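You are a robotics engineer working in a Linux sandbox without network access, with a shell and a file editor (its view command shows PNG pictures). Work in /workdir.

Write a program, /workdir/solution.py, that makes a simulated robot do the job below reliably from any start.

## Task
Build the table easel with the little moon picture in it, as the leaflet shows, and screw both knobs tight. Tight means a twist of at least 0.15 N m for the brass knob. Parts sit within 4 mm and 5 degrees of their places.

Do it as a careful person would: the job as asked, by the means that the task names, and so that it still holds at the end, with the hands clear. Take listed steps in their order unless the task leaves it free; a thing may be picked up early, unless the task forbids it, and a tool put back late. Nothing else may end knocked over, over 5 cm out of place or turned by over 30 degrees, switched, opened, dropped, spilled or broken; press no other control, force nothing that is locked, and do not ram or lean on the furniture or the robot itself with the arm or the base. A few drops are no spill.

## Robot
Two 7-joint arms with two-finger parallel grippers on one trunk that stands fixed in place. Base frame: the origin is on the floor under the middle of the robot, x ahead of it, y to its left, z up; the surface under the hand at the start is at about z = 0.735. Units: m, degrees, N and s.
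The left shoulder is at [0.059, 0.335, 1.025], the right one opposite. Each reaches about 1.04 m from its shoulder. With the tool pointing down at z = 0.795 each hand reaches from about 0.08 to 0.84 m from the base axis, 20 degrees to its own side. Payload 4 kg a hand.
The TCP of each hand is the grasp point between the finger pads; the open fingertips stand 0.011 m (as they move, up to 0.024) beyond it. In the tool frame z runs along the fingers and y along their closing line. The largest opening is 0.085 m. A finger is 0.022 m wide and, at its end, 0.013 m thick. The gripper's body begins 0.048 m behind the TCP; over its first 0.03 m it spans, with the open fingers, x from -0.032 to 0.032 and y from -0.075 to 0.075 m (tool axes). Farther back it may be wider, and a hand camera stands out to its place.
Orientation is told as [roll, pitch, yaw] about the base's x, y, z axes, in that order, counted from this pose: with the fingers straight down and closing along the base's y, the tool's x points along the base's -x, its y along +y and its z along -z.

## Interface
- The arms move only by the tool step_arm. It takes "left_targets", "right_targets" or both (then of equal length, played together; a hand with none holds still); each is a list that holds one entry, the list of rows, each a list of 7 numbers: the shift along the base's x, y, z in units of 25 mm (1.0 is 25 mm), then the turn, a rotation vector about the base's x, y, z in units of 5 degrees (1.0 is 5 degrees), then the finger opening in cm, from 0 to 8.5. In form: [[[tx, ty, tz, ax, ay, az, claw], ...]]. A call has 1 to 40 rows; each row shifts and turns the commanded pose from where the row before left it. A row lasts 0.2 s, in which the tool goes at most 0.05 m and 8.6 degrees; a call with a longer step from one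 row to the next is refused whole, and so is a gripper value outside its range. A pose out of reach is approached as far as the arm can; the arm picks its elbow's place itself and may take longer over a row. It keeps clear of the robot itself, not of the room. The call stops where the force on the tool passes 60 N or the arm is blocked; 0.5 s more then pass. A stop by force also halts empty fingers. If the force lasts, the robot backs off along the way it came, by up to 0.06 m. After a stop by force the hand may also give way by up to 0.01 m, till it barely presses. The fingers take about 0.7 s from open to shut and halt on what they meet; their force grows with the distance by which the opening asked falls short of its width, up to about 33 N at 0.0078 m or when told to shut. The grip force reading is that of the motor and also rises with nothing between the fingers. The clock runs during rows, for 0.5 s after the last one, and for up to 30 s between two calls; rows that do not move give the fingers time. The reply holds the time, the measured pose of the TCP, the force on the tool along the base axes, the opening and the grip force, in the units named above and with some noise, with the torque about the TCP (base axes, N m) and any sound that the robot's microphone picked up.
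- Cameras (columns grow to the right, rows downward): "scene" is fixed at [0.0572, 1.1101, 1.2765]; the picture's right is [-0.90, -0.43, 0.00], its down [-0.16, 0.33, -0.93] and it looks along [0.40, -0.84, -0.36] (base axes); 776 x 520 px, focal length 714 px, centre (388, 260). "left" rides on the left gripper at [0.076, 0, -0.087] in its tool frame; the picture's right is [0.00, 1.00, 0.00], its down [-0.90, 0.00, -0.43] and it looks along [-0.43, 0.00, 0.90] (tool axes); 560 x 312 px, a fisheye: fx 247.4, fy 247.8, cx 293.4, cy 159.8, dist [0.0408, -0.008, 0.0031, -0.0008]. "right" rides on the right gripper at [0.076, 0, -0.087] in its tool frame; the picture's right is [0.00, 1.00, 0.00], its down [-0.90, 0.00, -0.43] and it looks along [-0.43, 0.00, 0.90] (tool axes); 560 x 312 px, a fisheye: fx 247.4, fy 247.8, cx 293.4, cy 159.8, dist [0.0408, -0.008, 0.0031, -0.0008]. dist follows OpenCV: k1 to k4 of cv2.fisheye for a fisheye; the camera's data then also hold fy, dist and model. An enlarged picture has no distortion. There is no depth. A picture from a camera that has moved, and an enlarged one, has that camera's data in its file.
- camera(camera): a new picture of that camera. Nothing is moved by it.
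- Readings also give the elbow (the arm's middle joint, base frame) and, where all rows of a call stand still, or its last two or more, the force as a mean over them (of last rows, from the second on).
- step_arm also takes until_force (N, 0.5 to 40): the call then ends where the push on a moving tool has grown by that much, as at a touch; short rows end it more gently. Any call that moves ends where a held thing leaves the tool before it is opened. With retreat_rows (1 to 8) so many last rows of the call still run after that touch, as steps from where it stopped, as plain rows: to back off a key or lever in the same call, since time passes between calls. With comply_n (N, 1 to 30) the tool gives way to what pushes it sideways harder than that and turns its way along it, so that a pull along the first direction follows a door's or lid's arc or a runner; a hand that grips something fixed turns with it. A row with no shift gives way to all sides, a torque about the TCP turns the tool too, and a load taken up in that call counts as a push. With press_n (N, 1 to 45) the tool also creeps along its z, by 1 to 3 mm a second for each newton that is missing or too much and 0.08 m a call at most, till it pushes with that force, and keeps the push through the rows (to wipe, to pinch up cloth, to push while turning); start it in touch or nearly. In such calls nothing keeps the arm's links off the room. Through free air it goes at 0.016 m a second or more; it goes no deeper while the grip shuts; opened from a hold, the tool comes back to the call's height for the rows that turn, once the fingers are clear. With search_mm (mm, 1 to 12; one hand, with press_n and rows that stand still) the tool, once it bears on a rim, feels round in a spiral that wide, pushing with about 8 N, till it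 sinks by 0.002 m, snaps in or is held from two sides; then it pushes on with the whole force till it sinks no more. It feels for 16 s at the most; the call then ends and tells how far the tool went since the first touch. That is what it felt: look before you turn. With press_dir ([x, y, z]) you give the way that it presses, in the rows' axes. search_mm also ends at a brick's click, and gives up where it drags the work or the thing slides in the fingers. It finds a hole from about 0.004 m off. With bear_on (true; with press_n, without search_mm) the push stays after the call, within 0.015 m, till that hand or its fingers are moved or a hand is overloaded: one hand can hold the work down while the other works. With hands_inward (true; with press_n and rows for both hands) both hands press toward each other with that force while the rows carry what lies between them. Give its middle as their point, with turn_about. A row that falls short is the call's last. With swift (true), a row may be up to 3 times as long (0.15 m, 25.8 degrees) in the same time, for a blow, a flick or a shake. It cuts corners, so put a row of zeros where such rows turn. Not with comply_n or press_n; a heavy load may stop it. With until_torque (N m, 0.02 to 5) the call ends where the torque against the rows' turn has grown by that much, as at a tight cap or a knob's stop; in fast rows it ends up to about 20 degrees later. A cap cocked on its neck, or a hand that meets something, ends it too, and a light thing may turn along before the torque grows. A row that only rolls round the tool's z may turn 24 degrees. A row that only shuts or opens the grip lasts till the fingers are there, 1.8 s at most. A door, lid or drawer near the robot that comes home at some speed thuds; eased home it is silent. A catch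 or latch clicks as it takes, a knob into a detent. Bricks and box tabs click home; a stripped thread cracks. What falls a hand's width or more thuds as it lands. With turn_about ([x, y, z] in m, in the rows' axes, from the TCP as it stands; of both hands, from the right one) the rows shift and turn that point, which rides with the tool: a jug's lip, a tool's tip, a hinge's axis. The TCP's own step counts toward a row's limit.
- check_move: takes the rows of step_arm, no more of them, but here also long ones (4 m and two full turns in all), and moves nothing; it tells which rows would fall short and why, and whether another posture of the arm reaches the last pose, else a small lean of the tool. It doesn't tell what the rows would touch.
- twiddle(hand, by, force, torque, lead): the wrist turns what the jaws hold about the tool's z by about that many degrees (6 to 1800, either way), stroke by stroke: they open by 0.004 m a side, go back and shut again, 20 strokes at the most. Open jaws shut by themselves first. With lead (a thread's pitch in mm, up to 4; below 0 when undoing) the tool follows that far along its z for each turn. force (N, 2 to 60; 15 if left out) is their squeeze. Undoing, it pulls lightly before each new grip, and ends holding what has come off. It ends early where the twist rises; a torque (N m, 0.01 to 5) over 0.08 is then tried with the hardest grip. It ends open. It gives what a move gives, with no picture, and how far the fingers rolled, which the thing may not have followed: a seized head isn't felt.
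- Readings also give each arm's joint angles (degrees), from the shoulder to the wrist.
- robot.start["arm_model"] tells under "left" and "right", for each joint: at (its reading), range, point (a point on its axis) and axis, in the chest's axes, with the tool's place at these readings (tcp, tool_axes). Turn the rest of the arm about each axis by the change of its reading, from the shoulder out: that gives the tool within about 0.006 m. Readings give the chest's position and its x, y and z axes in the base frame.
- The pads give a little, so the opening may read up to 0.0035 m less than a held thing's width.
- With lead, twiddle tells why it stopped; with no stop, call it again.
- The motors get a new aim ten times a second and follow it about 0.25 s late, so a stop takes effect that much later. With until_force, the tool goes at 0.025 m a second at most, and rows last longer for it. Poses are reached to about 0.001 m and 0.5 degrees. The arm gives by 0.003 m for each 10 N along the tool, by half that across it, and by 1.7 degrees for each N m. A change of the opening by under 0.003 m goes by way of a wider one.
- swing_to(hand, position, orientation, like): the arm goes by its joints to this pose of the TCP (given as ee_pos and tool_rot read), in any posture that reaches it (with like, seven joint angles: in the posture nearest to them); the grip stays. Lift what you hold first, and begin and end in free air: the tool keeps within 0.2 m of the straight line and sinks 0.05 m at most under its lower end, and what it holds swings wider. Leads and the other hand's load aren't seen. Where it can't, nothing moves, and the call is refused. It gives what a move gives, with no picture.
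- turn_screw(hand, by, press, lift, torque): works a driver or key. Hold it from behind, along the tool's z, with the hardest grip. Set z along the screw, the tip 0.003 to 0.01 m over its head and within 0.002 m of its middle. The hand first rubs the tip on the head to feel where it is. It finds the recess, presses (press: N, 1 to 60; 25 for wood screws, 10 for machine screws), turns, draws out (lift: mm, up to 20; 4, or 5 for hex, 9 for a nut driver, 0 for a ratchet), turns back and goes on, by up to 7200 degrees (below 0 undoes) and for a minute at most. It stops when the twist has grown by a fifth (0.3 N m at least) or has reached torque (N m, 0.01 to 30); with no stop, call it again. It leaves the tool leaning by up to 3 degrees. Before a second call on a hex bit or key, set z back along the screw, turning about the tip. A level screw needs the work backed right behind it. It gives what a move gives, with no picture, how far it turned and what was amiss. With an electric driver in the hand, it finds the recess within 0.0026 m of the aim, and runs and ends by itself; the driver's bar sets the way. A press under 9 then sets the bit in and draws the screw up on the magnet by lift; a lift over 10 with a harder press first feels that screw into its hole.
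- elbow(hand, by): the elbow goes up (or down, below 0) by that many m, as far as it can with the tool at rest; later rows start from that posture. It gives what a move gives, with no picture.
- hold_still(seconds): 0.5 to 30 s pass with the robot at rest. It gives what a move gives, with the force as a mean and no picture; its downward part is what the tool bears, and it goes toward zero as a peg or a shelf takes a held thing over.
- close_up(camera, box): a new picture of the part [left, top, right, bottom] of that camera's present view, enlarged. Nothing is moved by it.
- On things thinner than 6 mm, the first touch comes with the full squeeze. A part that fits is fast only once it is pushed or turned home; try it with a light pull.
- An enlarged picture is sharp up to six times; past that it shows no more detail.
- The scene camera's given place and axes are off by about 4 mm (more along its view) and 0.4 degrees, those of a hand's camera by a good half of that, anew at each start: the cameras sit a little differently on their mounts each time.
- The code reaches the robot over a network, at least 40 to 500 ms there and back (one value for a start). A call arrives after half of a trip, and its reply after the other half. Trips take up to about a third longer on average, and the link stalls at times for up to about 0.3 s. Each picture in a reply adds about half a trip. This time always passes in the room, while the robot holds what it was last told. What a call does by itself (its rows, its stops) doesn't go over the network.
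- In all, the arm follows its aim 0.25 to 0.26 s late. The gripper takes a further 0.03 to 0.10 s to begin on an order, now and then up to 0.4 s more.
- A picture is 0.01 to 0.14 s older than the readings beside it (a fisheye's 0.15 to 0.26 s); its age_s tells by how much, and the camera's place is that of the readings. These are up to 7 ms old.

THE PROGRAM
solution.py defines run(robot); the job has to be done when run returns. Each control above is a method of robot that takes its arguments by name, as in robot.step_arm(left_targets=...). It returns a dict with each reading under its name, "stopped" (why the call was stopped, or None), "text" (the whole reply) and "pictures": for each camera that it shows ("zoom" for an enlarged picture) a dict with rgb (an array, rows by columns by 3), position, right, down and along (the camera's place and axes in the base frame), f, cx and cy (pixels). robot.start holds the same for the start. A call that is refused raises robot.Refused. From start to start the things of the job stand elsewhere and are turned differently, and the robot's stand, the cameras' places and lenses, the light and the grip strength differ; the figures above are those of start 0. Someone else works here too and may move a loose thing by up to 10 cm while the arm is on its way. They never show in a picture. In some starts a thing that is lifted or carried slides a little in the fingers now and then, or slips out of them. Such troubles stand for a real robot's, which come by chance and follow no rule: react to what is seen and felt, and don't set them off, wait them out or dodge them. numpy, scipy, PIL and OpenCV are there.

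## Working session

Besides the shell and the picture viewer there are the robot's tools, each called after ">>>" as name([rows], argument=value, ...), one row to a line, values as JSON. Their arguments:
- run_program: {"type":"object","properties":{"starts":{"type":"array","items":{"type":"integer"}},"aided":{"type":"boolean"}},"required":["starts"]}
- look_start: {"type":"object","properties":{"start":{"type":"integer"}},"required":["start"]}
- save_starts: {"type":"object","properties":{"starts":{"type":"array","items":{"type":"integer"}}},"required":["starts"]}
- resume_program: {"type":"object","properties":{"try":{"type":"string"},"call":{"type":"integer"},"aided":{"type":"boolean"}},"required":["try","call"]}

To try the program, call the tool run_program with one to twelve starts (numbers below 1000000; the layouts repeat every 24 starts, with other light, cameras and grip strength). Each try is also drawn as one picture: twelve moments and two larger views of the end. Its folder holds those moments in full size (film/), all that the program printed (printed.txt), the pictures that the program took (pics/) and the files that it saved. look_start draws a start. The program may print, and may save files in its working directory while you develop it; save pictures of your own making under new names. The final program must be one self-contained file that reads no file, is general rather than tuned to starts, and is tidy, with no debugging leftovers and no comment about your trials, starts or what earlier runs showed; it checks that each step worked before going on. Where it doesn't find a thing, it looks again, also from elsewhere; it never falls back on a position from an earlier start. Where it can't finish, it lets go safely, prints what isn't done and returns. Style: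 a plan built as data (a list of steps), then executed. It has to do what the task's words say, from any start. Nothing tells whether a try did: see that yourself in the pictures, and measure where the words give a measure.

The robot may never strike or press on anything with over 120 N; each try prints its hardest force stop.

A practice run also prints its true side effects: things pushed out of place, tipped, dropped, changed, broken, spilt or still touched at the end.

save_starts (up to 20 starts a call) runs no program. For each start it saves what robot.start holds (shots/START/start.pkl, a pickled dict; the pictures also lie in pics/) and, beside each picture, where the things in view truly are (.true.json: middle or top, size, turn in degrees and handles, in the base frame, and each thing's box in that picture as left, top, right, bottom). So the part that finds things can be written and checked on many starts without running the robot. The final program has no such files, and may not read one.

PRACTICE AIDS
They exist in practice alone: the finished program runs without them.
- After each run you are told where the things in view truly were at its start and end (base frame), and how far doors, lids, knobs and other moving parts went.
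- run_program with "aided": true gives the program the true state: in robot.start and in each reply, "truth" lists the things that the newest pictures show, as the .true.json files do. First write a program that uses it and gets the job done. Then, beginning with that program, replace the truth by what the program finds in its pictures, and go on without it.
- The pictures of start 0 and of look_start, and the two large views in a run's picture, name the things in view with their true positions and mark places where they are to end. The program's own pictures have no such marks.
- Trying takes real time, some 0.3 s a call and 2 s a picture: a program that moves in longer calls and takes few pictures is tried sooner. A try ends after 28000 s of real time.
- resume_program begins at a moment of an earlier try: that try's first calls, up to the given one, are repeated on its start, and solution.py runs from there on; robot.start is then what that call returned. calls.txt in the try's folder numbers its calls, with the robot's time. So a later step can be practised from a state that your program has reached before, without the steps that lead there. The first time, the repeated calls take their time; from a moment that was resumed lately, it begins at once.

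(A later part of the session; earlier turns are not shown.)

>>> run_program(starts=[0])

```text
start 0: the program ran to its end; ended at 55 s after 35 calls; force stops 0; side effects: stand gold glitter tipped; stand gold glitter was pushed out of place; picture: runs/007_start0/film.png
truly, at the start (base frame, m): easel base middle [0.554, 0.065, 0.761], turned -17.0 degrees; easel mast middle [0.609, 0.2, 0.742], turned -87.0 degrees; easel mast middle [0.676, 0.263, 0.742], turned -100.0 degrees; easel ledge middle [0.561, -0.076, 0.744], turned -7.0 degrees; easel top bar middle [0.532, -0.216, 0.744], turned -92.0 degrees; little moon picture middle [0.824, 0.211, 0.798], turned -93.0 degrees; brass knob middle [0.505, 0.297, 0.744], turned -135.0 degrees; brass knob middle [0.568, 0.418, 0.744], turned 105.0 degrees; leaflet middle [0.777, -0.1, 0.868], turned -90.0 degrees; sealed gold glitter bottle middle [0.53, 0.51, 0.793], turned -90.0 degrees; sealed silver metallic bottle middle [0.62, 0.52, 0.786], turned -90.0 degrees; sealed base coat jar middle [0.54, 0.59, 0.772], turned -90.0 degrees; caddy handle middle [0.62, 0.59, 0.791], turned 90.0 degrees
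truly, at the end (base frame, m): easel base middle [0.554, 0.065, 0.761], turned -17.0 degrees; easel mast middle [0.609, 0.2, 0.742], turned -87.0 degrees; easel mast middle [0.676, 0.263, 0.742], turned -100.0 degrees; easel ledge middle [0.561, -0.076, 0.744], turned -7.0 degrees; easel top bar middle [0.532, -0.216, 0.744], turned -92.0 degrees; little moon picture middle [0.824, 0.211, 0.798], turned -93.0 degrees; brass knob middle [0.505, 0.297, 0.744], turned -135.0 degrees; brass knob middle [0.568, 0.418, 0.744], turned 105.0 degrees; sealed silver metallic bottle middle [0.62, 0.52, 0.786], turned -90.0 degrees; caddy handle middle [0.62, 0.59, 0.791], turned 90.0 degrees; picture holder middle [0.824, 0.211, 0.75], turned -93.0 degrees; wide chip brush middle [0.697, 0.551, 0.751], turned 0.0 degrees; left window handle middle [0.929, 0.285, 1.277], turned to 0.0 degrees (shut 0.0, open 90.0); sealed gold glitter bottle middle [0.464, 0.539, 0.752], turned -113.0 degrees; sealed base coat jar middle [0.54, 0.59, 0.772], turned -90.0 degrees; narrow chip brush middle [0.765, 0.551, 0.751], turned 0.0 degrees
truly, parts that move: left window handle turns from 0 (shut) to 90 (open) degrees: 0 at the start, 0 to 0 on the way, 0 at the end
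go left [0.5  0.25 1.  ] err [-0.2 -0.3 -2.6] [ 0.1  0.1 -0. ] None F [-0.6, -0.1, 0.9] w 0.0852 J [-3.7, 22.9, -20.3, 88.6, 8.3, 70.1, 162.1] [] rt 1.0
go right [ 0.45 -0.2   1.05] err [ 0.1 -1.1  1.1] [ 0.1 -0.2 -0.3] None F [0.6, 0.1, -0.2] w 0.0852 J [6.5, 15.1, -15.3, 88.6, 4.1, 76.7, 67.5] [] rt 2.0
go right [ 0.5    -0.0496  1.0229] err [ 0.2  0.9 -0.5] [ 0.2 -0.3 -0. ] None F [0.3, 0.5, -1.3] w 0.0852 J [-26.9, 64.1, -36.9, 106.2, -75.7, 72.4, 159.7] [] rt 2.3
go left [0.5  0.25 1.  ] err [0.4 0.  2.7] [0.2 0.  0.2] None F [-0.2, 0.5, 0.1] w 0.0852 J [8.4, 21.2, -2.6, 88.3, 1.2, 70.5, 78.5] [] rt 2.4
go left [0.5  0.25 1.  ] err [ 0.8 -0.3 -0.1] [-0.1 -0.1  0. ] None F [-0.3, -0.2, -0.1] w 0.0852 J [8.2, 21.3, -2.8, 88.8, 0.9, 69.8, 79.0] [] rt 0.9
go left [0.5  0.25 1.  ] err [-0.1 -0.8 -0.1] [-0.  -0.1 -0.4] None F [-0.3, 0.3, -0.2] w 0.0431 J [8.2, 21.2, -2.9, 88.9, 1.1, 69.9, 79.1] [] rt 1.4
go left [0.5  0.25 1.  ] err [-0.4  0.2  0.2] [ 0.  -0.1  0.1] None F [0.0, 0.2, 0.7] w 0.0141 J [8.2, 21.1, -2.8, 89.0, 1.1, 69.8, 78.8] [] rt 1.5
go right [ 0.45 -0.25  1.05] err [ 0.5 -0.3 -0.7] [-0.1  0.2 -0. ] None F [0.5, -0.3, 1.1] w 0.0852 J [0.0, 13.8, -14.7, 90.6, 3.7, 76.3, 74.8] [] rt 3.1
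go left [0.6  0.3  1.05] err [-1.3  0.8 -1.4] [-0.1  0.4  0.2] None F [-0.7, -0.1, 0.4] w 0.0844 J [3.2, 32.8, 0.7, 60.9, -0.5, 86.8, 87.2] [] rt 1.9
go left [0.6  0.3  1.05] err [ 0.3 -1.5  1.2] [-0.1  0.1  0.1] None F [0.1, 0.0, -0.8] w 0.0844 J [12.7, 33.1, 18.9, 60.9, -10.3, 87.6, 3.7] [] rt 2.4
go left [0.6452 0.211  0.8855] err [-1.1  0.9 -0.7] [ 0.2  0.1 -0.3] None F [-0.1, -0.1, 0.5] w 0.0844 J [35.8, 38.2, 22.6, 125.5, -10.7, -33.6, -12.2] [] rt 2.9
go left [0.7355 0.3373 0.8231] err [0.6 0.5 0.2] [0.1 0.  0.3] None F [0.1, -0.7, -0.5] w 0.0844 J [-17.6, 64.7, 13.1, 79.5, 89.3, -72.6, -40.2] [] rt 2.2
go left [0.7817 0.3463 0.8074] err [ 1.1 -1.  -0.6] [-0.2  0.5 -0. ] None F [0.8, 0.4, 0.0] w 0.0844 J [-15.9, 76.0, 19.3, 42.3, 104.9, -83.4, -63.5] [] rt 1.4
go left [0.505  0.3996 0.7955] err [-2.5  1.2  0.2] [-0.  -0.5  0.3] None F [0.9, 0.2, 0.6] w 0.0844 J [-18.0, 56.7, 26.2, 90.3, 124.6, -82.4, -19.1] [] rt 2.0
go left [0.6  0.3  1.05] err [3.7 0.  0.3] [ 0.1 -0.4  0.1] None F [0.7, 0.4, 0.6] w 0.0844 J [34.3, 47.0, 77.6, 62.0, 133.3, -100.1, -153.1] [] rt 2.9
```

```bash
cd /workdir; cat > /tmp/g.py <<'EOF'
import sys,glob; sys.path.insert(0,'dev')
from meas import *
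D=sorted(glob.glob('runs/*'))[-1]
L=[V(z) for z in pickle.load(open(D+'/log.pkl','rb'))]
p=pickle.load(open('dev/p1.pkl','rb')); cal=lambda h: np.array([p[h+k] for k in 'xyzabc'])
ims=[]
for v in L:
    if v.z['tag'] not in('side','front'): continue
    tp,tR=v.z['other']; im=cv2.resize(np.ascontiguousarray((255*(v.z['rgb']/255.)**.5).astype(np.uint8)[...,::-1]),None,fx=1.4,fy=1.4)
    k=0 if v.z['tag']=='side' else 1
    for a in np.arange(-100,121,20):
        for b in np.arange(-240,41,20):
            P=np.zeros(3);P[k]=a;P[2]=b
            u=(v.proj((tp+tR@P*1e-3)[None],cal('right'))[0]+.5)*1.4
            cv2.circle(im,(int(u[0]),int(u[1])),3 if a%100==0 and b%100==0 else 1,(0,0,255),-1)
    cv2.putText(im,str(v.z['w']),(10,30),0,1,(0,255,0),2); ims.append(im[::1])
cv2.imwrite('/tmp/m.png',np.vstack([np.hstack(ims[:2]),np.hstack(ims[2:])]))
EOF
python3 /tmp/g.py; D=$(ls -d runs/* | tail -1); ls $D/pics/*zoom.png | wc -l;  python3 dev/mont.py /tmp/m2.png 3 0.9 0 $(ls $D/pics/*zoom.png | sed -n '3p;7,11p')
```

```text
12
```

View /tmp/m.png

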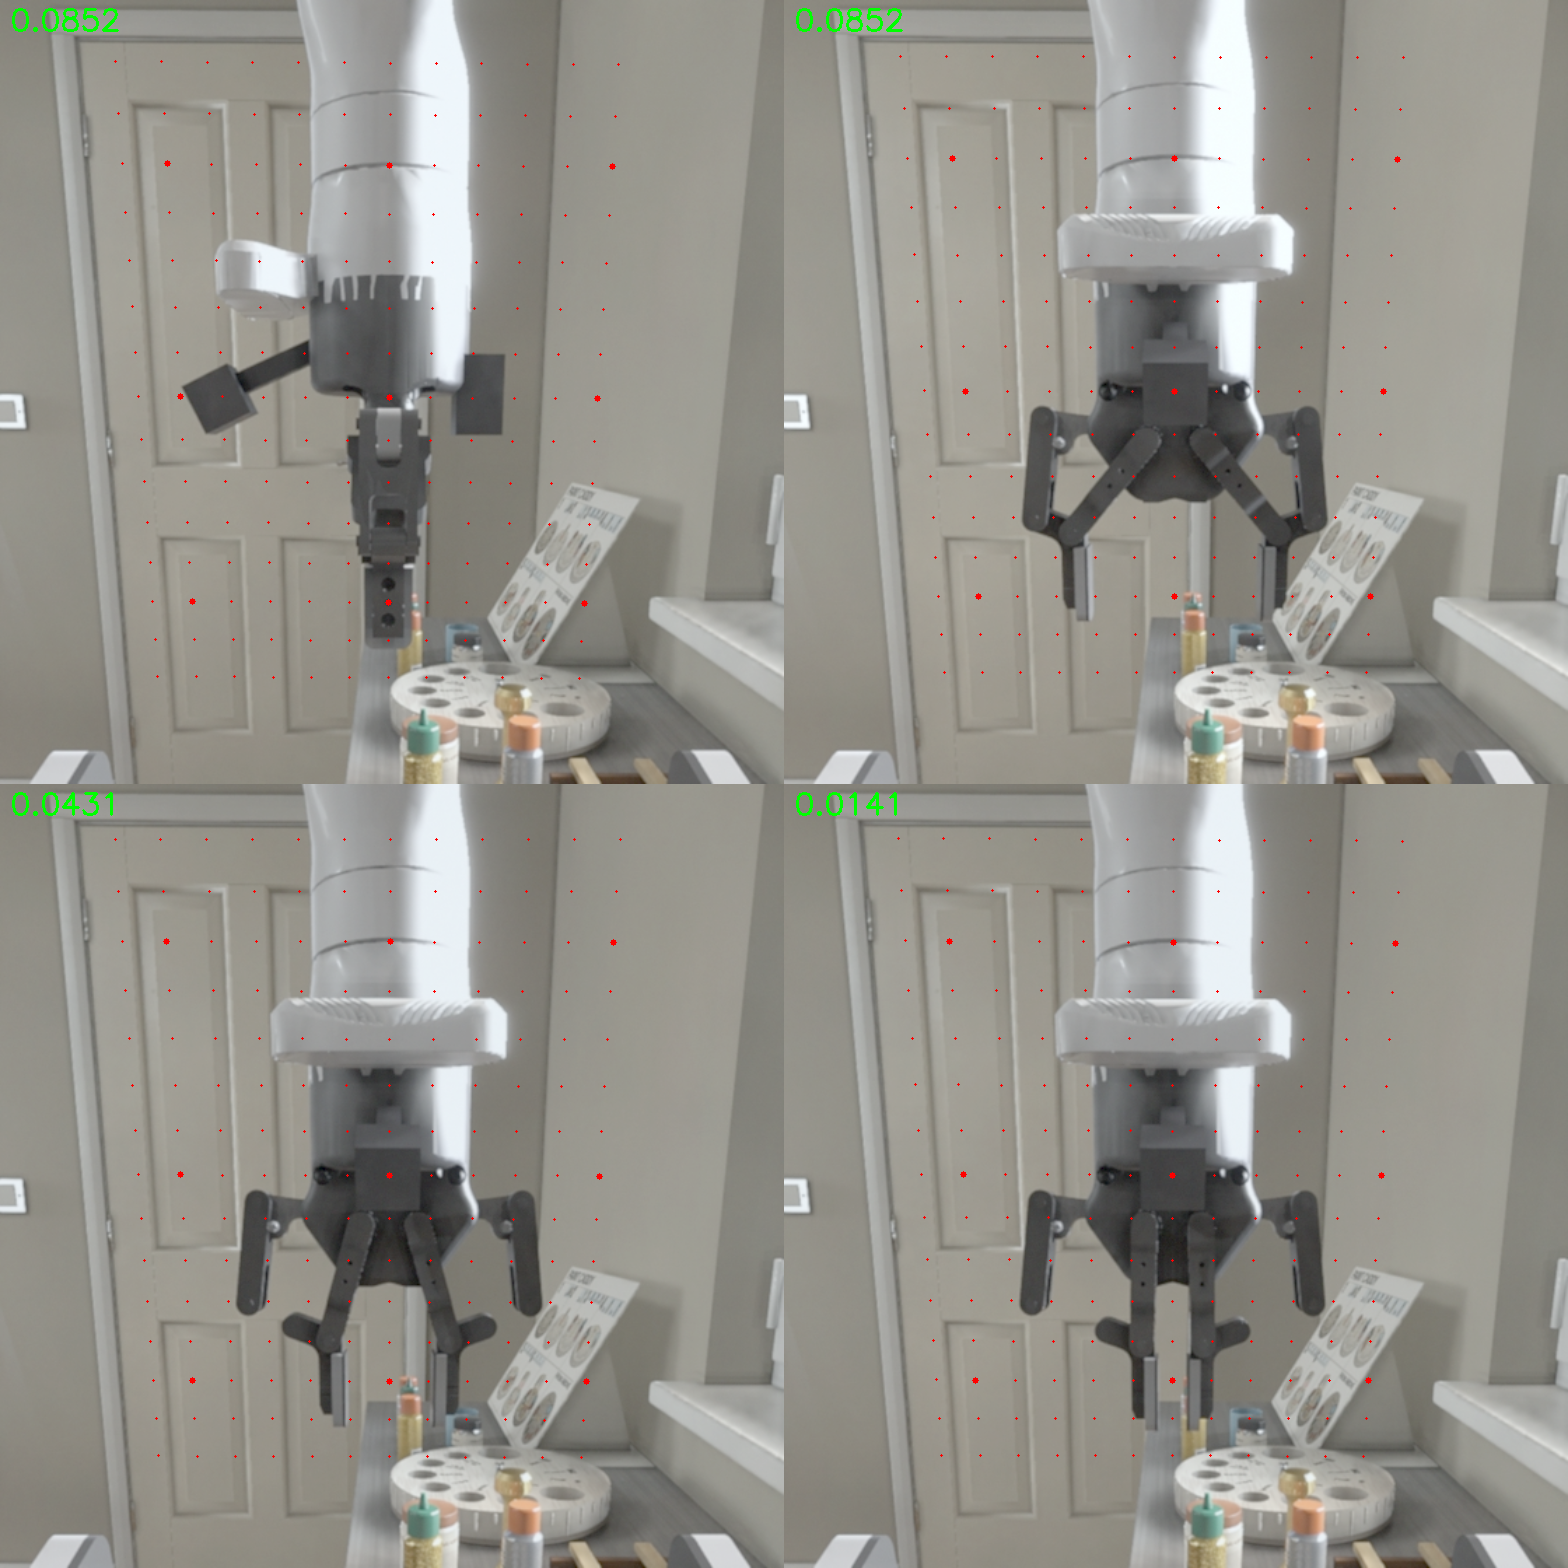

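View /tmp/m2.png

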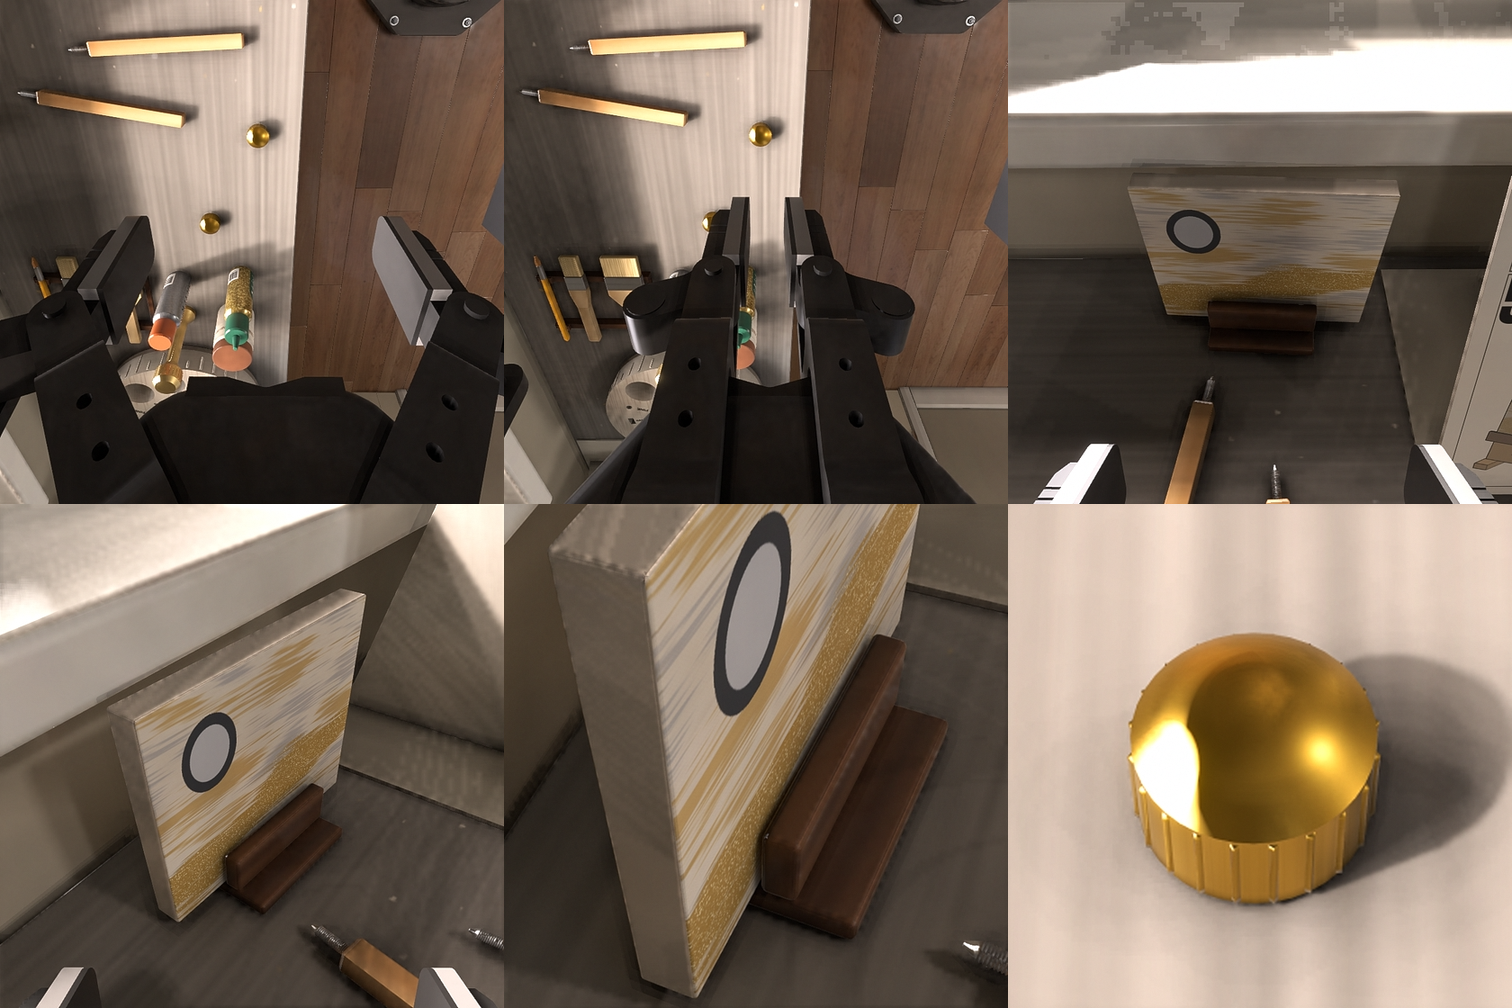

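```bash
cd /workdir; cat > dev/meas3.py <<'EOF'
import sys; sys.path.insert(0,'dev')
from meas import *
L=[V(z) for z in pickle.load(open('runs/006_start0/log.pkl','rb'))+pickle.load(open('runs/007_start0/log.pkl','rb'))]
p=pickle.load(open('dev/p1.pkl','rb'))
def pic(p):
    m=M()
    F=T([0,0,p['pz']],rot([1,0,0],p['pt']))
    m.box([-p['pl']/2,-7.5,0],[p['pl']/2,7.5,p['ph']],F)
    for r in('r1','r2'): m.circ([p['mx'],-7.5,p['mz']],p[r],F,((1,0,0),(0,0,1)))
    m.box([-p['hl']/2,-p['hw'],0],[p['hl']/2,p['hw'],p['hh']],skip=('z-',))
    m.box([-p['hl']/2,-p['c1'],p['hh']],[p['hl']/2,-p['c0'],p['ch']],skip=('z-',))
    return m.done()
p.update(pX=824,pY=211,pW=-93,pz=8,pt=0,pl=150,ph=110,mx=-42,mz=82,r1=17,r2=12.5,hl=70,hw=30,hh=8,c0=8.5,c1=16,ch=30)
jobs=[(v,pic,flat('p')) for v in L if v.z['tag']=='pic']
cal=solve(jobs,p,['pX','pY','pW','pz','pt','mx','mz'],ws=(14,10))
cal=solve(jobs,p,'pX pY pW pz pt pl ph mx mz r1 r2 hl hw hh c0 c1 ch'.split(),ws=(10,7,5,3,3))
draw([jobs[i] for i in(4,5,6)],p,cal,'/tmp/m.png',3,0.9)
def ray(v,u):
    c,R=v.pose(cal(p,v.hand)); d=R@[(u[0]+.5-v.cx)/v.f,(u[1]+.5-v.cy)/v.f,1]; return c,d/np.linalg.norm(d)
# sill: two views, lines along y
a,b=jobs[4][0],jobs[5][0]
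for ua,ub in(((250,113),(200,86)),((250,165),(200,156))):
    A=[];B=[]
    for v,u in((a,ua),(b,ub)):
        c,d=ray(v,np.array(u)/0.9); n=np.array([d[2],-d[0]]);A.append(n);B.append(n@c[[0,2]])
    print('sill',np.linalg.solve(A,B))
c,d=ray(a,np.array([60,257])/0.9); print('wall',c+d*(0.735-c[2])/d[2])
st=[v for v in L if v.z['tag']=='stud'][0]; W=flat('m')(p)
for u in((294,152),(294,365),(294,402),(252,250),(318,250)):
    c,d=ray(st,u); P=c+d*(0.742-c[2])/d[2]; print('stud',np.round((np.linalg.inv(W)@[*P,1])[:3]*1e3,1))
kn=[v for v in L if v.z['tag']=='knob'][1]
for u in((144,280),(422,280),(284,138),(284,424)):
    c,d=ray(kn,u); print('knob',np.round((c+d*(0.747-c[2])/d[2])*1e3,1))
v=[v for v in L if v.z['tag']=='bar'][0]
for u in((30,75),(530,76)):
    c,d=ray(v,u); print('edge',np.round((c+d*(0.735-c[2])/d[2])*1e3,1))
EOF
python3 dev/meas3.py; python3 - <<'EOF'
import json,glob
seen={}
for f in glob.glob('/workdir/shots/*/pics/*.true.json'):
    for t in json.load(open(f))['things']: seen.setdefault(t['name'],set()).add(tuple(t['size']))
for k,v in seen.items(): print(k,v)
EOF
```

```text
median res 1.7007459839262462 1618
pX=822.85(0.02) pY=210.71(0.02) pW=-92.98(0.02) pz=8.28(0.03) pt=-0.71(0.02) mx=-41.74(0.04) mz=80.85(0.04)
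median res 0.4304947420535162 1765
pX=824.19(0.03) pY=210.51(0.02) pW=-93.13(0.03) pz=8.59(0.08) pt=0.44(0.03) pl=148.63(0.05) ph=109.61(0.08) mx=-41.91(0.03) mz=81.10(0.09) r1=16.42(0.03) r2=11.85(0.03) hl=78.81(0.04) hw=34.29(0.04) hh=9.69(0.09) c0=10.27(0.05) c1=18.11(0.05) ch=30.31(0.05)
sill [0.97327991 0.81219373]
sill [1.23751028 0.59683036]
wall [0.89178571 0.38391928 0.735     ]
stud [155.    1.2   7. ]
stud [174.2   0.2   7. ]
stud [177.7   0.    7. ]
stud [163.4  -3.1   7. ]
stud [163.7   3.    7. ]
knob [504.3 284.3 747. ]
knob [504.4 309.4 747. ]
knob [492.2 296.9 747. ]
knob [517.2 296.9 747. ]
edge [ 456.4 -300.1  735. ]
edge [ 456.7 -135.6  735. ]
easel base {(0.158, 0.13, 0.052)}
easel mast {(0.014, 0.014, 0.18)}
easel ledge {(0.17, 0.043, 0.018)}
easel top bar {(0.14, 0.043, 0.018)}
little moon picture {(0.15, 0.015, 0.11)}
brass knob {(0.026, 0.026, 0.018)}
sealed gold glitter bottle {(0.035, 0.035, 0.116)}
sealed silver metallic bottle {(0.035, 0.035, 0.102)}
caddy handle {(0.036, 0.036, 0.112)}
sealed base coat jar {(0.056, 0.056, 0.074)}
wide chip brush {(0.051, 0.009, 0.168)}
picture holder {(0.08, 0.07, 0.03)}
leaflet {(0.42, 0.193, 0.265)}
narrow chip brush {(0.026, 0.009, 0.168)}
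brush rest {(0.107, 0.16, 0.016)}
round mirror bezel {(0.106, 0.106, 0.014)}
```

View /tmp/m.png

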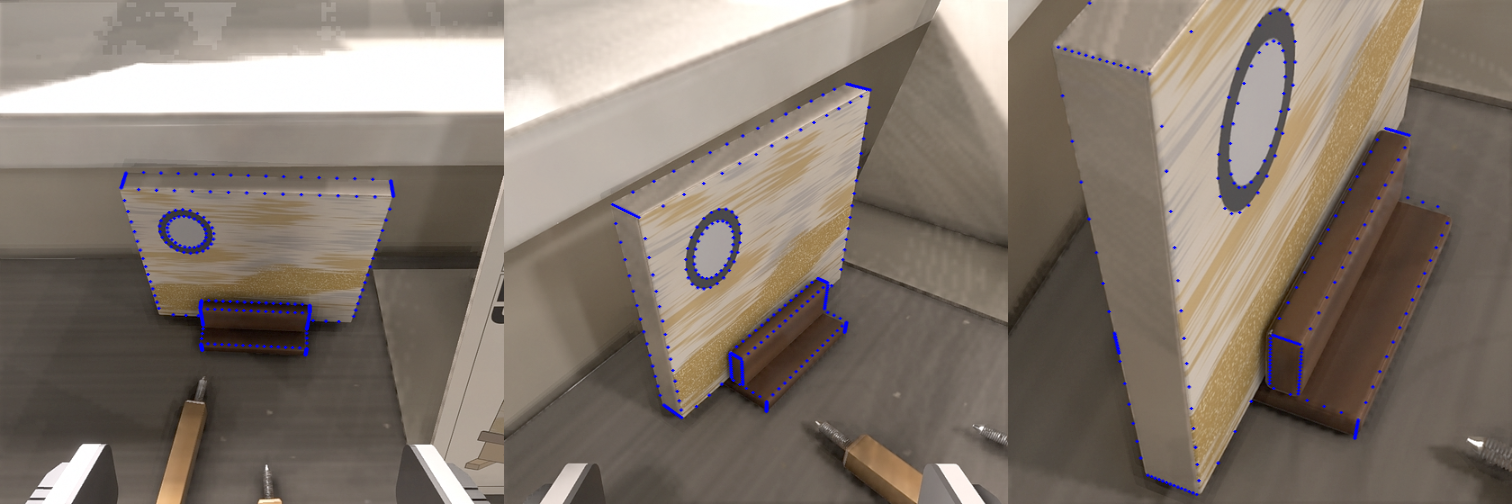

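```bash
mkdir -p /workdir/src; cd /workdir; cat > src/10_geometry.py <<'EOF'
"""Build the table easel with the moon picture in it and screw both knobs tight.

The hand cameras find every part by fitting its edges; each move is simulated for reach and
clearance before it is made. PLAN, at the end of the file, lists the steps.
Units are metres, degrees and newtons; a pose is a 4 x 4 matrix in the base frame.
"""
import itertools

import cv2
import numpy as np
from scipy.spatial.transform import Rotation

MM = 0.001
X, Y, Z = np.eye(3)
TABLE_Z = 0.735


class Trouble(Exception):
    """A step did not work out; it may be tried again."""


# ---------------------------------------------------------------- geometry

def unit(v):
    return v / (np.linalg.norm(v, axis=-1, keepdims=True) + 1e-12)


def wrap(angle):
    return (angle + 180.0) % 360.0 - 180.0


def rodrigues(vector):
    return cv2.Rodrigues(np.asarray(vector, float))[0]


def rotation_vector(matrix):
    return Rotation.from_matrix(matrix[:3, :3]).as_rotvec()


def frame(position=(0, 0, 0), axes=None):
    pose = np.eye(4)
    pose[:3, 3] = position
    if axes is not None:
        pose[:3, :3] = axes
    return pose


def shift(x=0.0, y=0.0, z=0.0):
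    return frame((x, y, z))


def spin(axis, angle):
    return frame(axes=rodrigues(np.radians(angle) * axis))


def inverse(pose):
    return frame(-pose[:3, 3] @ pose[:3, :3], pose[:3, :3].T)


def apply(pose, points):
    return np.asarray(points) @ pose[:3, :3].T + pose[:3, 3]


def on_table(x, y, yaw):
    return shift(x, y, TABLE_Z) @ spin(Z, yaw)


def heading(direction):
    return np.degrees(np.arctan2(direction[1], direction[0]))


def distance(a, b):
    return np.linalg.norm(a[:3, 3] - b[:3, 3])


def angle_between(a, b):
    return np.degrees(np.linalg.norm(rotation_vector(inverse(a) @ b)))


class Boxes:
    """A set of oriented boxes, for clearance and for lines of sight."""

    def __init__(self, poses=(), halves=()):
        self.poses = np.reshape(np.asarray(poses, float), (-1, 4, 4))
        self.halves = np.reshape(np.asarray(halves, float), (-1, 3))

    @classmethod
    def spans(cls, *spans):
        """Boxes along the axes, each given as (x0, x1, y0, y1, z0, z1) in mm."""
        ends = np.reshape(np.array(spans, float), (-1, 3, 2)) * MM
        return cls([frame(middle) for middle in ends.mean(2)], np.abs(ends[..., 1] - ends[..., 0]) / 2)

    @classmethod
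    def join(cls, sets):
        sets = [cls(), *sets]
        return cls(np.concatenate([s.poses for s in sets]), np.concatenate([s.halves for s in sets]))

    def __add__(self, other):
        return Boxes.join([self, other])

    def at(self, pose):
        return Boxes(pose @ self.poses, self.halves)

    def grown(self, by):
        return Boxes(self.poses, np.maximum(self.halves + by, 1e-5))

    def corners(self):
        signs = np.array(list(itertools.product((-1, 1), repeat=3)))
        local = signs * self.halves[:, None]
        return local @ self.poses[:, :3, :3].transpose(0, 2, 1) + self.poses[:, None, :3, 3]

    def gap(self, other, enough=0.05):
        """The least separation of the two sets, below 0 where they overlap, at most `enough`."""
        offset = self.poses[:, None, :3, 3] - other.poses[None, :, :3, 3]
        local = np.einsum('nmi,mij->nmj', offset, other.poses[:, :3, :3])
        outside = np.linalg.norm(np.maximum(np.abs(local) - other.halves, 0), axis=2)
        i, j = np.nonzero(outside - np.linalg.norm(self.halves, axis=1)[:, None] < enough)
        if not len(i):
            return enough
        a, b = self.poses[i, :3, :3].transpose(0, 2, 1), other.poses[j, :3, :3].transpose(0, 2, 1)
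        crossed = np.cross(a[:, :, None], b[:, None]).reshape(-1, 9, 3)
        crossed = np.where(np.linalg.norm(crossed, axis=2, keepdims=True) > 1e-3, unit(crossed), a[:, :1])
        axes = np.concatenate([a, b, crossed], axis=1).transpose(0, 2, 1)
        apart = (np.abs(offset[i, j][:, None] @ axes) - self.halves[i][:, None] @ np.abs(a @ axes)
                 - other.halves[j][:, None] @ np.abs(b @ axes))
        return min(enough, apart[:, 0].max(1).min())

    def hide(self, points, eye):
        """For each point, whether a box lies between it and the eye."""
        axes = self.poses[:, :3, :3]
        start = (points[None] - self.poses[:, None, :3, 3]) @ axes
        way = (eye - points)[None] @ axes + 1e-12
        low, high = (-self.halves[:, None] - start) / way, (self.halves[:, None] - start) / way
        enter, leave = np.minimum(low, high).max(2), np.maximum(low, high).min(2)
        return ((enter < leave) & (leave > 0) & (enter < 1)).any(0)


EOF
cat > src/30_arms.py <<'EOF'
# ---------------------------------------------------------------- arms

DOWN = frame(axes=np.diag([-1.0, 1.0, -1.0]))
HAND_CAMERA = frame((0.076, 0, -0.087), np.array([Y, unit(np.array([-0.9026, 0, -0.4306])),
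                                                  unit(np.array([-0.4306, 0, 0.9026]))]).T)
OPEN = 0.085
WRIST_BACK = 0.31
ARM_REACH = 0.727
HAND_BODY = Boxes.spans((-31, 31, -42, 42, -100, -47), (-20, 20, -74, 74, -96, -31),
                        (-37, 37, -37, 37, -240, -100), (-44, 44, -44, 44, -355, -240),
                        (-53, -28, -15, 15, -121, -82), (30, 78, -48, 48, -169, -139))
CAMERA_BODY = Boxes.spans((62, 101, -15, 15, -116, -81), (30, 70, -8, 8, -126, -100))


def fingertip(width):
    """How far the fingertips stand beyond the TCP at this opening."""
    return np.interp(width, (0, 0.014, 0.028, 0.043, 0.06, 0.075, 0.085),
                     (0.024, 0.0239, 0.0231, 0.0215, 0.0185, 0.0145, 0.011))


def finger_boxes(width):
    half, tip = width / 2 / MM, fingertip(width) / MM
    return Boxes.join(Boxes.spans((-11, 11, side * half, side * (half + 13), tip - 39, tip),
                                  (-14, 14, side * (half + 1), side * (half + 31), tip - 54, tip - 39),
                                  (-19, 19, side * min(half, 20), side * (half + 14), -60, tip - 50))
                      for side in (-1, 1))


def hand_boxes(width):
    return HAND_BODY + CAMERA_BODY + finger_boxes(width)


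def swing_twist(pose):
    """Split a tool's orientation into its lean from straight down and its turn about itself."""
    axis = np.cross(-Z, pose[:3, 2])
    swing = unit(axis) * np.arctan2(np.linalg.norm(axis), -pose[2, 2])
    return swing, heading(-rodrigues(-swing) @ pose[:3, 0])


def glide(start, end, long_way=False, step=0.04, angle=8.0):
    """The poses, one row apart, of a straight move; the hand may turn the long way round."""
    (swing0, twist0), (swing1, twist1) = swing_twist(start), swing_twist(end)
    twist = wrap(twist1 - twist0)
    if long_way:
        twist -= np.copysign(360.0, twist)

    def pose_at(t):
        axes = rodrigues(swing0 + t * (swing1 - swing0)) @ (spin(Z, twist0 + t * twist) @ DOWN)[:3, :3]
        return frame(start[:3, 3] + t * (end[:3, 3] - start[:3, 3]), axes)

    rate = max(angle_between(pose_at(t), pose_at(t + 0.02)) for t in (0.0, 0.49, 0.98)) / 0.02
    count = int(np.ceil(max(distance(start, end) / step, rate / angle, 1)))
    return [pose_at(k / count) for k in range(1, count + 1)]


class Arm:
    """One arm: its readings, and a model that tells how it will follow a path."""

    def __init__(self, name, start):
        self.name = name
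        self.side = 1 if name == 'left' else -1
        model = start['arm_model'][name]
        chest = frame(start['chest position'], np.array(start['chest axes']).T)
        self.zero = np.array(model['at'])
        self.limits = np.array(model['range'])
        self.points = apply(chest, model['point'])
        self.axes = unit(np.array(model['axis']) @ chest[:3, :3].T)
        self.tool = chest @ frame(model['tcp'], Rotation.from_matrix(np.array(model['tool_axes']).T).as_matrix())
        self.shoulder = self.points[1]
        self.claw = OPEN
        self.read(start)

    def read(self, reply):
        axes = Rotation.from_euler('xyz', reply[f'{self.name}_tool_rot'], degrees=True).as_matrix()
        self.pose = frame(reply[f'{self.name}_ee_pos'], axes) @ DOWN
        self.joints = np.array(reply[f'{self.name}_joint angles'], float)
        self.width = reply[f'{self.name}_gripper_width']
        self.force = np.array(reply[f'{self.name}_ft_force'], float)
        self.torque = np.array(reply[f'{self.name}_wrist_torque'], float)

    def forward(self, joints):
        """The tool's pose, and each joint's axis and place."""
        turn, move = np.eye(3), np.zeros(3)
        axes, points = np.empty((7, 3)), np.empty((7, 3))
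        for k, angle in enumerate(np.radians(joints - self.zero)):
            axes[k], points[k] = turn @ self.axes[k], turn @ self.points[k] + move
            turn = turn @ rodrigues(self.axes[k] * angle)
            move = points[k] - turn @ self.points[k]
        return frame(move, turn) @ self.tool, axes, points

    def follow(self, joints, path):
        """The joint angles along a path, or None where the arm would not get through it well."""
        track = []
        for goal in path:
            if self.slack(goal) < 0:
                return None
            before = joints
            for share in (0.5, 1.0, 1.0):
                pose, axes, points = self.forward(joints)
                error = np.r_[goal[:3, 3] - pose[:3, 3], cv2.Rodrigues(goal[:3, :3] @ pose[:3, :3].T)[0].ravel()]
                jacobian = np.vstack([np.cross(axes, pose[:3, 3] - points).T, axes.T])
                step = jacobian.T @ np.linalg.solve(jacobian @ jacobian.T + 1e-4 * np.eye(6), error * share)
                joints = joints + np.degrees(step)
            beyond = np.maximum(self.limits[:, 0] + 2 - joints, joints - self.limits[:, 1] + 2)
            outward = (joints - before) * (joints - self.limits.mean(1)) > 0
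            if (outward & (beyond > 0)).any() or np.abs(joints - before).max() > 35:
                return None
            track.append(joints)
        return track

    def slack(self, pose):
        """How much farther from the shoulder the wrist could go than it is at this pose."""
        return ARM_REACH - np.linalg.norm(pose[:3, 3] - WRIST_BACK * pose[:3, 2] - self.shoulder)

    def link_boxes(self, joints):
        points = self.forward(joints)[2]
        poses, halves = [], []
        for a, b in ((points[1], points[3]), (points[3], points[5])):
            along = unit(b - a)
            across = unit(np.cross(along, Z + 0.01 * X))
            poses.append(frame((a + b) / 2, np.array([across, np.cross(along, across), along]).T))
            halves.append((0.046, 0.046, np.linalg.norm(b - a) / 2 + 0.04))
        return Boxes(poses, halves)

    def boxes(self):
        return hand_boxes(self.width).at(self.pose) + self.link_boxes(self.joints)

    def rows(self, path):
        """The rows of step_arm that lead from the measured pose along a path."""
        rows = []
        for before, after in zip([self.pose, *path], path):
            move = (after[:3, 3] - before[:3, 3]) / 0.025
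            turn = np.degrees(rotation_vector(after @ inverse(before))) / 5
            rows.append([float(v) for v in (*move, *turn, self.claw * 100)])
        return rows


EOF
cat > dev/e5.py <<'EOF'
import pickle,time
def run(robot):
    arms={n:Arm(n,robot.start) for n in('left','right')}; L,Rr=arms['left'],arms['right']; log=[]
    truth={}
    def note(r):
        for t in r.get('truth') or []: truth[(t['name'],tuple(t['centre']))]=t
    note(robot.start)
    def go(goals):
        rows={}
        for n,g in goals.items():
            a=arms[n]
            for lw in(False,True):
                path=glide(a.pose,g,lw,0.045,8.3); tr=a.follow(a.joints,path)
                if tr: break
            else: print('no path',n); path=glide(a.pose,g)
            rows[n]=a.rows(path)
        m=max(map(len,rows.values()))+2
        for n in rows: rows[n]+=[[0,0,0,0,0,0,8.5]]*(m-len(rows[n]))
        for k in range(0,m,40):
            r=robot.step_arm(**{n+'_targets':[v[k:k+40]] for n,v in rows.items()})
        for n,a in arms.items(): a.read(r)
        for n,g in goals.items(): print(n,r['clock'],'err %.1f %.1f'%(distance(g,arms[n].pose)*1e3,angle_between(g,arms[n].pose)),arms[n].joints,r['stopped'])
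    def snap(n,box,tag):
        r=robot.close_up(camera=n,box=box); note(r); z=r['pictures']['zoom']; z.update(hand=n,tag=tag,poses={k:(a.pose,a.joints,a.width) for k,a in arms.items()}); log.append(z)
    def eye(target,dist,yaw,lean=0,az=0):
        # the ray 11.5 deg from the tool axis passes through the target
        G=spin(Z,az)@spin(Y,-lean)@spin(Z,yaw-az)@spin(Y,11.5)@DOWN
        ray=G[:3,:3]@[-np.sin(np.radians(11.5)),0,np.cos(np.radians(11.5))]
        return frame(np.array(target)-dist*ray-G[:3,:3]@HAND_CAMERA[:3,3],G[:3,:3])
    go({'left':eye([.62,.22,.735],.43,90),'right':eye([.62,-.22,.735],.43,-90)})
    for n in arms: snap(n,[143,0,443,200],'s1')
    B=[t for k,t in truth.items() if k[0]=='easel base'][0]['centre']
    go({'left':eye([B[0]+.07,B[1]+.28,.735],.40,180),'right':eye([B[0]+.04,B[1]-.22,.735],.40,-180)})
    for n in arms: snap(n,[143,0,443,200],'s2')
    for n,a in arms.items():
        s=a.side; back=a.pose.copy()
        for yaw,lean,az in((180,15,0),(90,25,-90*s),(250,10,-45*s)):
            go({n:eye(B,.23,yaw*s,lean,az)}); snap(n,[183,0,403,198],'cal')
        if n=='left':
            P=[t for k,t in truth.items() if k[0]=='little moon picture'][0]['centre']
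            go({n:eye(P,.27,180,35,0)}); snap(n,[183,0,403,198],'pic')
            go({n:back})
    pickle.dump((log,list(truth.values())),open('log.pkl','wb'))
EOF
cat src/10_geometry.py src/30_arms.py dev/e5.py > solution.py
```

```text
(no output)
```

>>> run_program(starts=[7,8], aided=true)

```text
start 7: the program ran to its end; ended at 44 s after 21 calls; force stops 0; side effects: none; picture: runs/008_start7/film.png
truly, at the start (base frame, m): easel base middle [0.548, 0.005, 0.761], turned -92.0 degrees; easel mast middle [0.592, 0.149, 0.742], turned -86.0 degrees; easel mast middle [0.563, 0.186, 0.742], turned -91.0 degrees; easel ledge middle [0.566, -0.14, 0.744], turned 8.0 degrees; easel top bar middle [0.587, -0.325, 0.744], turned 135.0 degrees; little moon picture middle [0.745, 0.211, 0.798], turned -92.0 degrees; brass knob middle [0.502, 0.321, 0.744], turned -169.0 degrees; brass knob middle [0.757, 0.36, 0.744], turned 17.0 degrees; sealed gold glitter bottle middle [0.53, 0.46, 0.793], turned -90.0 degrees; picture holder middle [0.745, 0.211, 0.75], turned -92.0 degrees; sealed silver metallic bottle middle [0.62, 0.47, 0.786], turned -90.0 degrees; leaflet middle [0.777, -0.15, 0.868], turned -90.0 degrees; caddy handle middle [0.62, 0.54, 0.791], turned 90.0 degrees; sealed base coat jar middle [0.54, 0.54, 0.772], turned -90.0 degrees; wide chip brush middle [0.697, 0.501, 0.751], turned 0.0 degrees
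truly, at the end (base frame, m): easel base middle [0.548, 0.005, 0.761], turned -92.0 degrees; easel mast middle [0.592, 0.149, 0.742], turned -86.0 degrees; easel mast middle [0.563, 0.186, 0.742], turned -91.0 degrees; easel ledge middle [0.566, -0.14, 0.744], turned 8.0 degrees; easel top bar middle [0.587, -0.325, 0.744], turned 135.0 degrees; little moon picture middle [0.745, 0.211, 0.798], turned -92.0 degrees; brass knob middle [0.502, 0.321, 0.744], turned -169.0 degrees; brass knob middle [0.757, 0.36, 0.744], turned 17.0 degrees; sealed gold glitter bottle middle [0.53, 0.46, 0.793], turned -90.0 degrees; sealed silver metallic bottle middle [0.62, 0.47, 0.786], turned -90.0 degrees; picture holder middle [0.745, 0.211, 0.75], turned -92.0 degrees; leaflet middle [0.777, -0.15, 0.868], turned -90.0 degrees; caddy handle middle [0.62, 0.54, 0.791], turned 90.0 degrees; sealed base coat jar middle [0.54, 0.54, 0.772], turned -90.0 degrees; wide chip brush middle [0.697, 0.501, 0.751], turned 0.0 degrees; narrow chip brush middle [0.765, 0.501, 0.751], turned 0.0 degrees
truly, parts that move: left window handle turns from 0 (shut) to 90 (open) degrees: 0 at the start, 0 to 0 on the way, 0 at the end
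left 3.4 err 1.2 0.2 [-10.7  37.7 -22.3  53.3   2.   89.8  82.8] None
right 3.4 err 0.5 0.2 [ -6.1  36.2 -11.2  53.9  -4.9  89.6  86.9] None
left 7.9 err 2.4 0.3 [ 4.8 19.  -1.2 86.3  1.8 63.1 -6.4] None
right 7.9 err 1.8 0.3 [ 20.9  16.9   7.6  89.3   0.2  62.7 -13.7] None
left 11.8 err 1.0 0.3 [ 59.8  30.5  12.3 109.5  32.   26.9 -77.4] None
left 16.0 err 2.0 0.2 [-32.8  69.1 -75.   95.1  42.6  45.9  47.6] None
left 21.7 err 0.9 0.2 [  40.8   40.7   -5.6   77.7   16.5   57.6 -124.2] None
left 26.8 err 0.9 0.0 [ 67.9  47.6  73.1 126.9  57.4 -33.6 -89.4] None
left 30.8 err 1.4 0.2 [  52.7   35.2   80.7   88.5  139.4  -75.5 -150.2] None
right 33.5 err 3.5 0.4 [ 66.   32.3  20.3 108.2  22.2  25.6 -69.5] None
right 37.6 err 2.6 0.4 [-30.9  65.5 -70.8  95.3  36.4  42.4  51.2] None
right 43.5 err 1.2 0.4 [  46.    40.9    2.    76.9   11.    57.3 -121.1] None

start 8: the program ran to its end; ended at 44 s after 21 calls; force stops 0; side effects: none; picture: runs/008_start8/film.png
truly, at the start (base frame, m): easel base middle [0.513, -0.047, 0.761], turned -108.0 degrees; easel mast middle [0.544, 0.106, 0.742], turned -91.0 degrees; easel mast middle [0.565, 0.184, 0.742], turned -103.0 degrees; easel ledge middle [0.499, -0.354, 0.744], turned -14.0 degrees; easel top bar middle [0.516, -0.249, 0.744], turned -171.0 degrees; little moon picture middle [0.727, 0.222, 0.798], turned -118.0 degrees; brass knob middle [0.463, 0.31, 0.744], turned 77.0 degrees; brass knob middle [0.672, 0.106, 0.744], turned -19.0 degrees; leaflet middle [0.729, -0.179, 0.868], turned -89.0 degrees; sealed gold glitter bottle middle [0.48, 0.41, 0.793], turned -90.0 degrees; sealed silver metallic bottle middle [0.57, 0.42, 0.786], turned -90.0 degrees; picture holder middle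 [0.727, 0.222, 0.75], turned -118.0 degrees; caddy handle middle [0.57, 0.49, 0.791], turned 90.0 degrees; wide chip brush middle [0.647, 0.451, 0.751], turned 0.0 degrees; sealed base coat jar middle [0.49, 0.49, 0.772], turned -90.0 degrees; narrow chip brush middle [0.715, 0.451, 0.751], turned 0.0 degrees
truly, at the end (base frame, m): easel base middle [0.513, -0.047, 0.761], turned -108.0 degrees; easel mast middle [0.544, 0.106, 0.742], turned -91.0 degrees; easel mast middle [0.565, 0.184, 0.742], turned -103.0 degrees; easel ledge middle [0.499, -0.354, 0.744], turned -14.0 degrees; easel top bar middle [0.516, -0.249, 0.744], turned -171.0 degrees; little moon picture middle [0.727, 0.222, 0.798], turned -118.0 degrees; brass knob middle [0.463, 0.31, 0.744], turned 77.0 degrees; brass knob middle [0.672, 0.106, 0.744], turned -19.0 degrees; leaflet middle [0.729, -0.179, 0.868], turned -89.0 degrees; sealed gold glitter bottle middle [0.48, 0.41, 0.793], turned -90.0 degrees; sealed silver metallic bottle middle [0.57, 0.42, 0.786], turned -90.0 degrees; caddy handle middle [0.57, 0.49, 0.791], turned 90.0 degrees; picture holder middle [0.727, 0.222, 0.75], turned -118.0 degrees; wide chip brush middle [0.647, 0.451, 0.751], turned 0.0 degrees; sealed base coat jar middle [0.49, 0.49, 0.772], turned -90.0 degrees; narrow chip brush middle [0.715, 0.451, 0.751], turned 0.0 degrees
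left 3.4 err 1.6 0.3 [-14.2  39.3 -31.6  52.8   8.2  90.3  79.1] None
right 3.4 err 1.2 0.1 [ -8.2  37.1 -16.2  52.9  -1.9  90.2  85.2] None
left 7.8 err 1.0 0.2 [  4.6  16.3 -11.5  90.9   7.2  62.1 -17.9] None
right 7.8 err 1.4 0.2 [ 10.3  11.    1.2  97.3   1.9  60.5 -10. ] None
left 11.7 err 1.5 0.2 [ 58.   32.4  -1.4 104.8  42.3  36.1 -92.6] None
left 15.8 err 1.8 0.3 [-27.9  66.3 -74.1 100.8  46.   39.1  37.6] None
left 21.6 err 1.7 0.3 [  47.7   42.4   -5.    74.3   16.4   60.4 -130.3] None
left 26.2 err 2.3 0.1 [ 67.3  45.4  72.4 130.5  53.9 -34.3 -83.2] None
no path left
left 31.0 err 2.4 0.3 [  64.2   31.3   80.8   92.7  144.9  -71.8 -159.3] None
right 33.8 err 0.9 0.2 [ 60.6  25.6  12.1 119.6  41.   23.4 -86.7] None
right 38.0 err 2.0 0.2 [-40.9  70.7 -79.7 102.1  46.9  47.6  45.5] None
right 43.8 err 2.1 0.2 [  36.1   34.5  -11.8   90.2   21.9   52.7 -129.4] None
```

```bash
cd /workdir; ls -l --time-style=full-iso runs/*start7/printed.txt runs/*start8/printed.txt runs/*start[78]/solution.py;  python3 dev/mont.py /tmp/m.png 6 0.5 0 runs/*start7/pics/*zoom.png runs/*start7/pics/000_left.png runs/*start8/pics/*zoom.png
```

```text
-rw-r--r-- 1 agent agent   867 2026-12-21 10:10:38.604250958 +0000 runs/008_start7/printed.txt
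-rw-r--r-- 1 agent agent 13489 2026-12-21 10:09:35.847198486 +0000 runs/008_start7/solution.py
-rw-r--r-- 1 agent agent   887 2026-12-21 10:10:41.833707870 +0000 runs/008_start8/printed.txt
-rw-r--r-- 1 agent agent 13489 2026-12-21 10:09:38.562629851 +0000 runs/008_start8/solution.py
```

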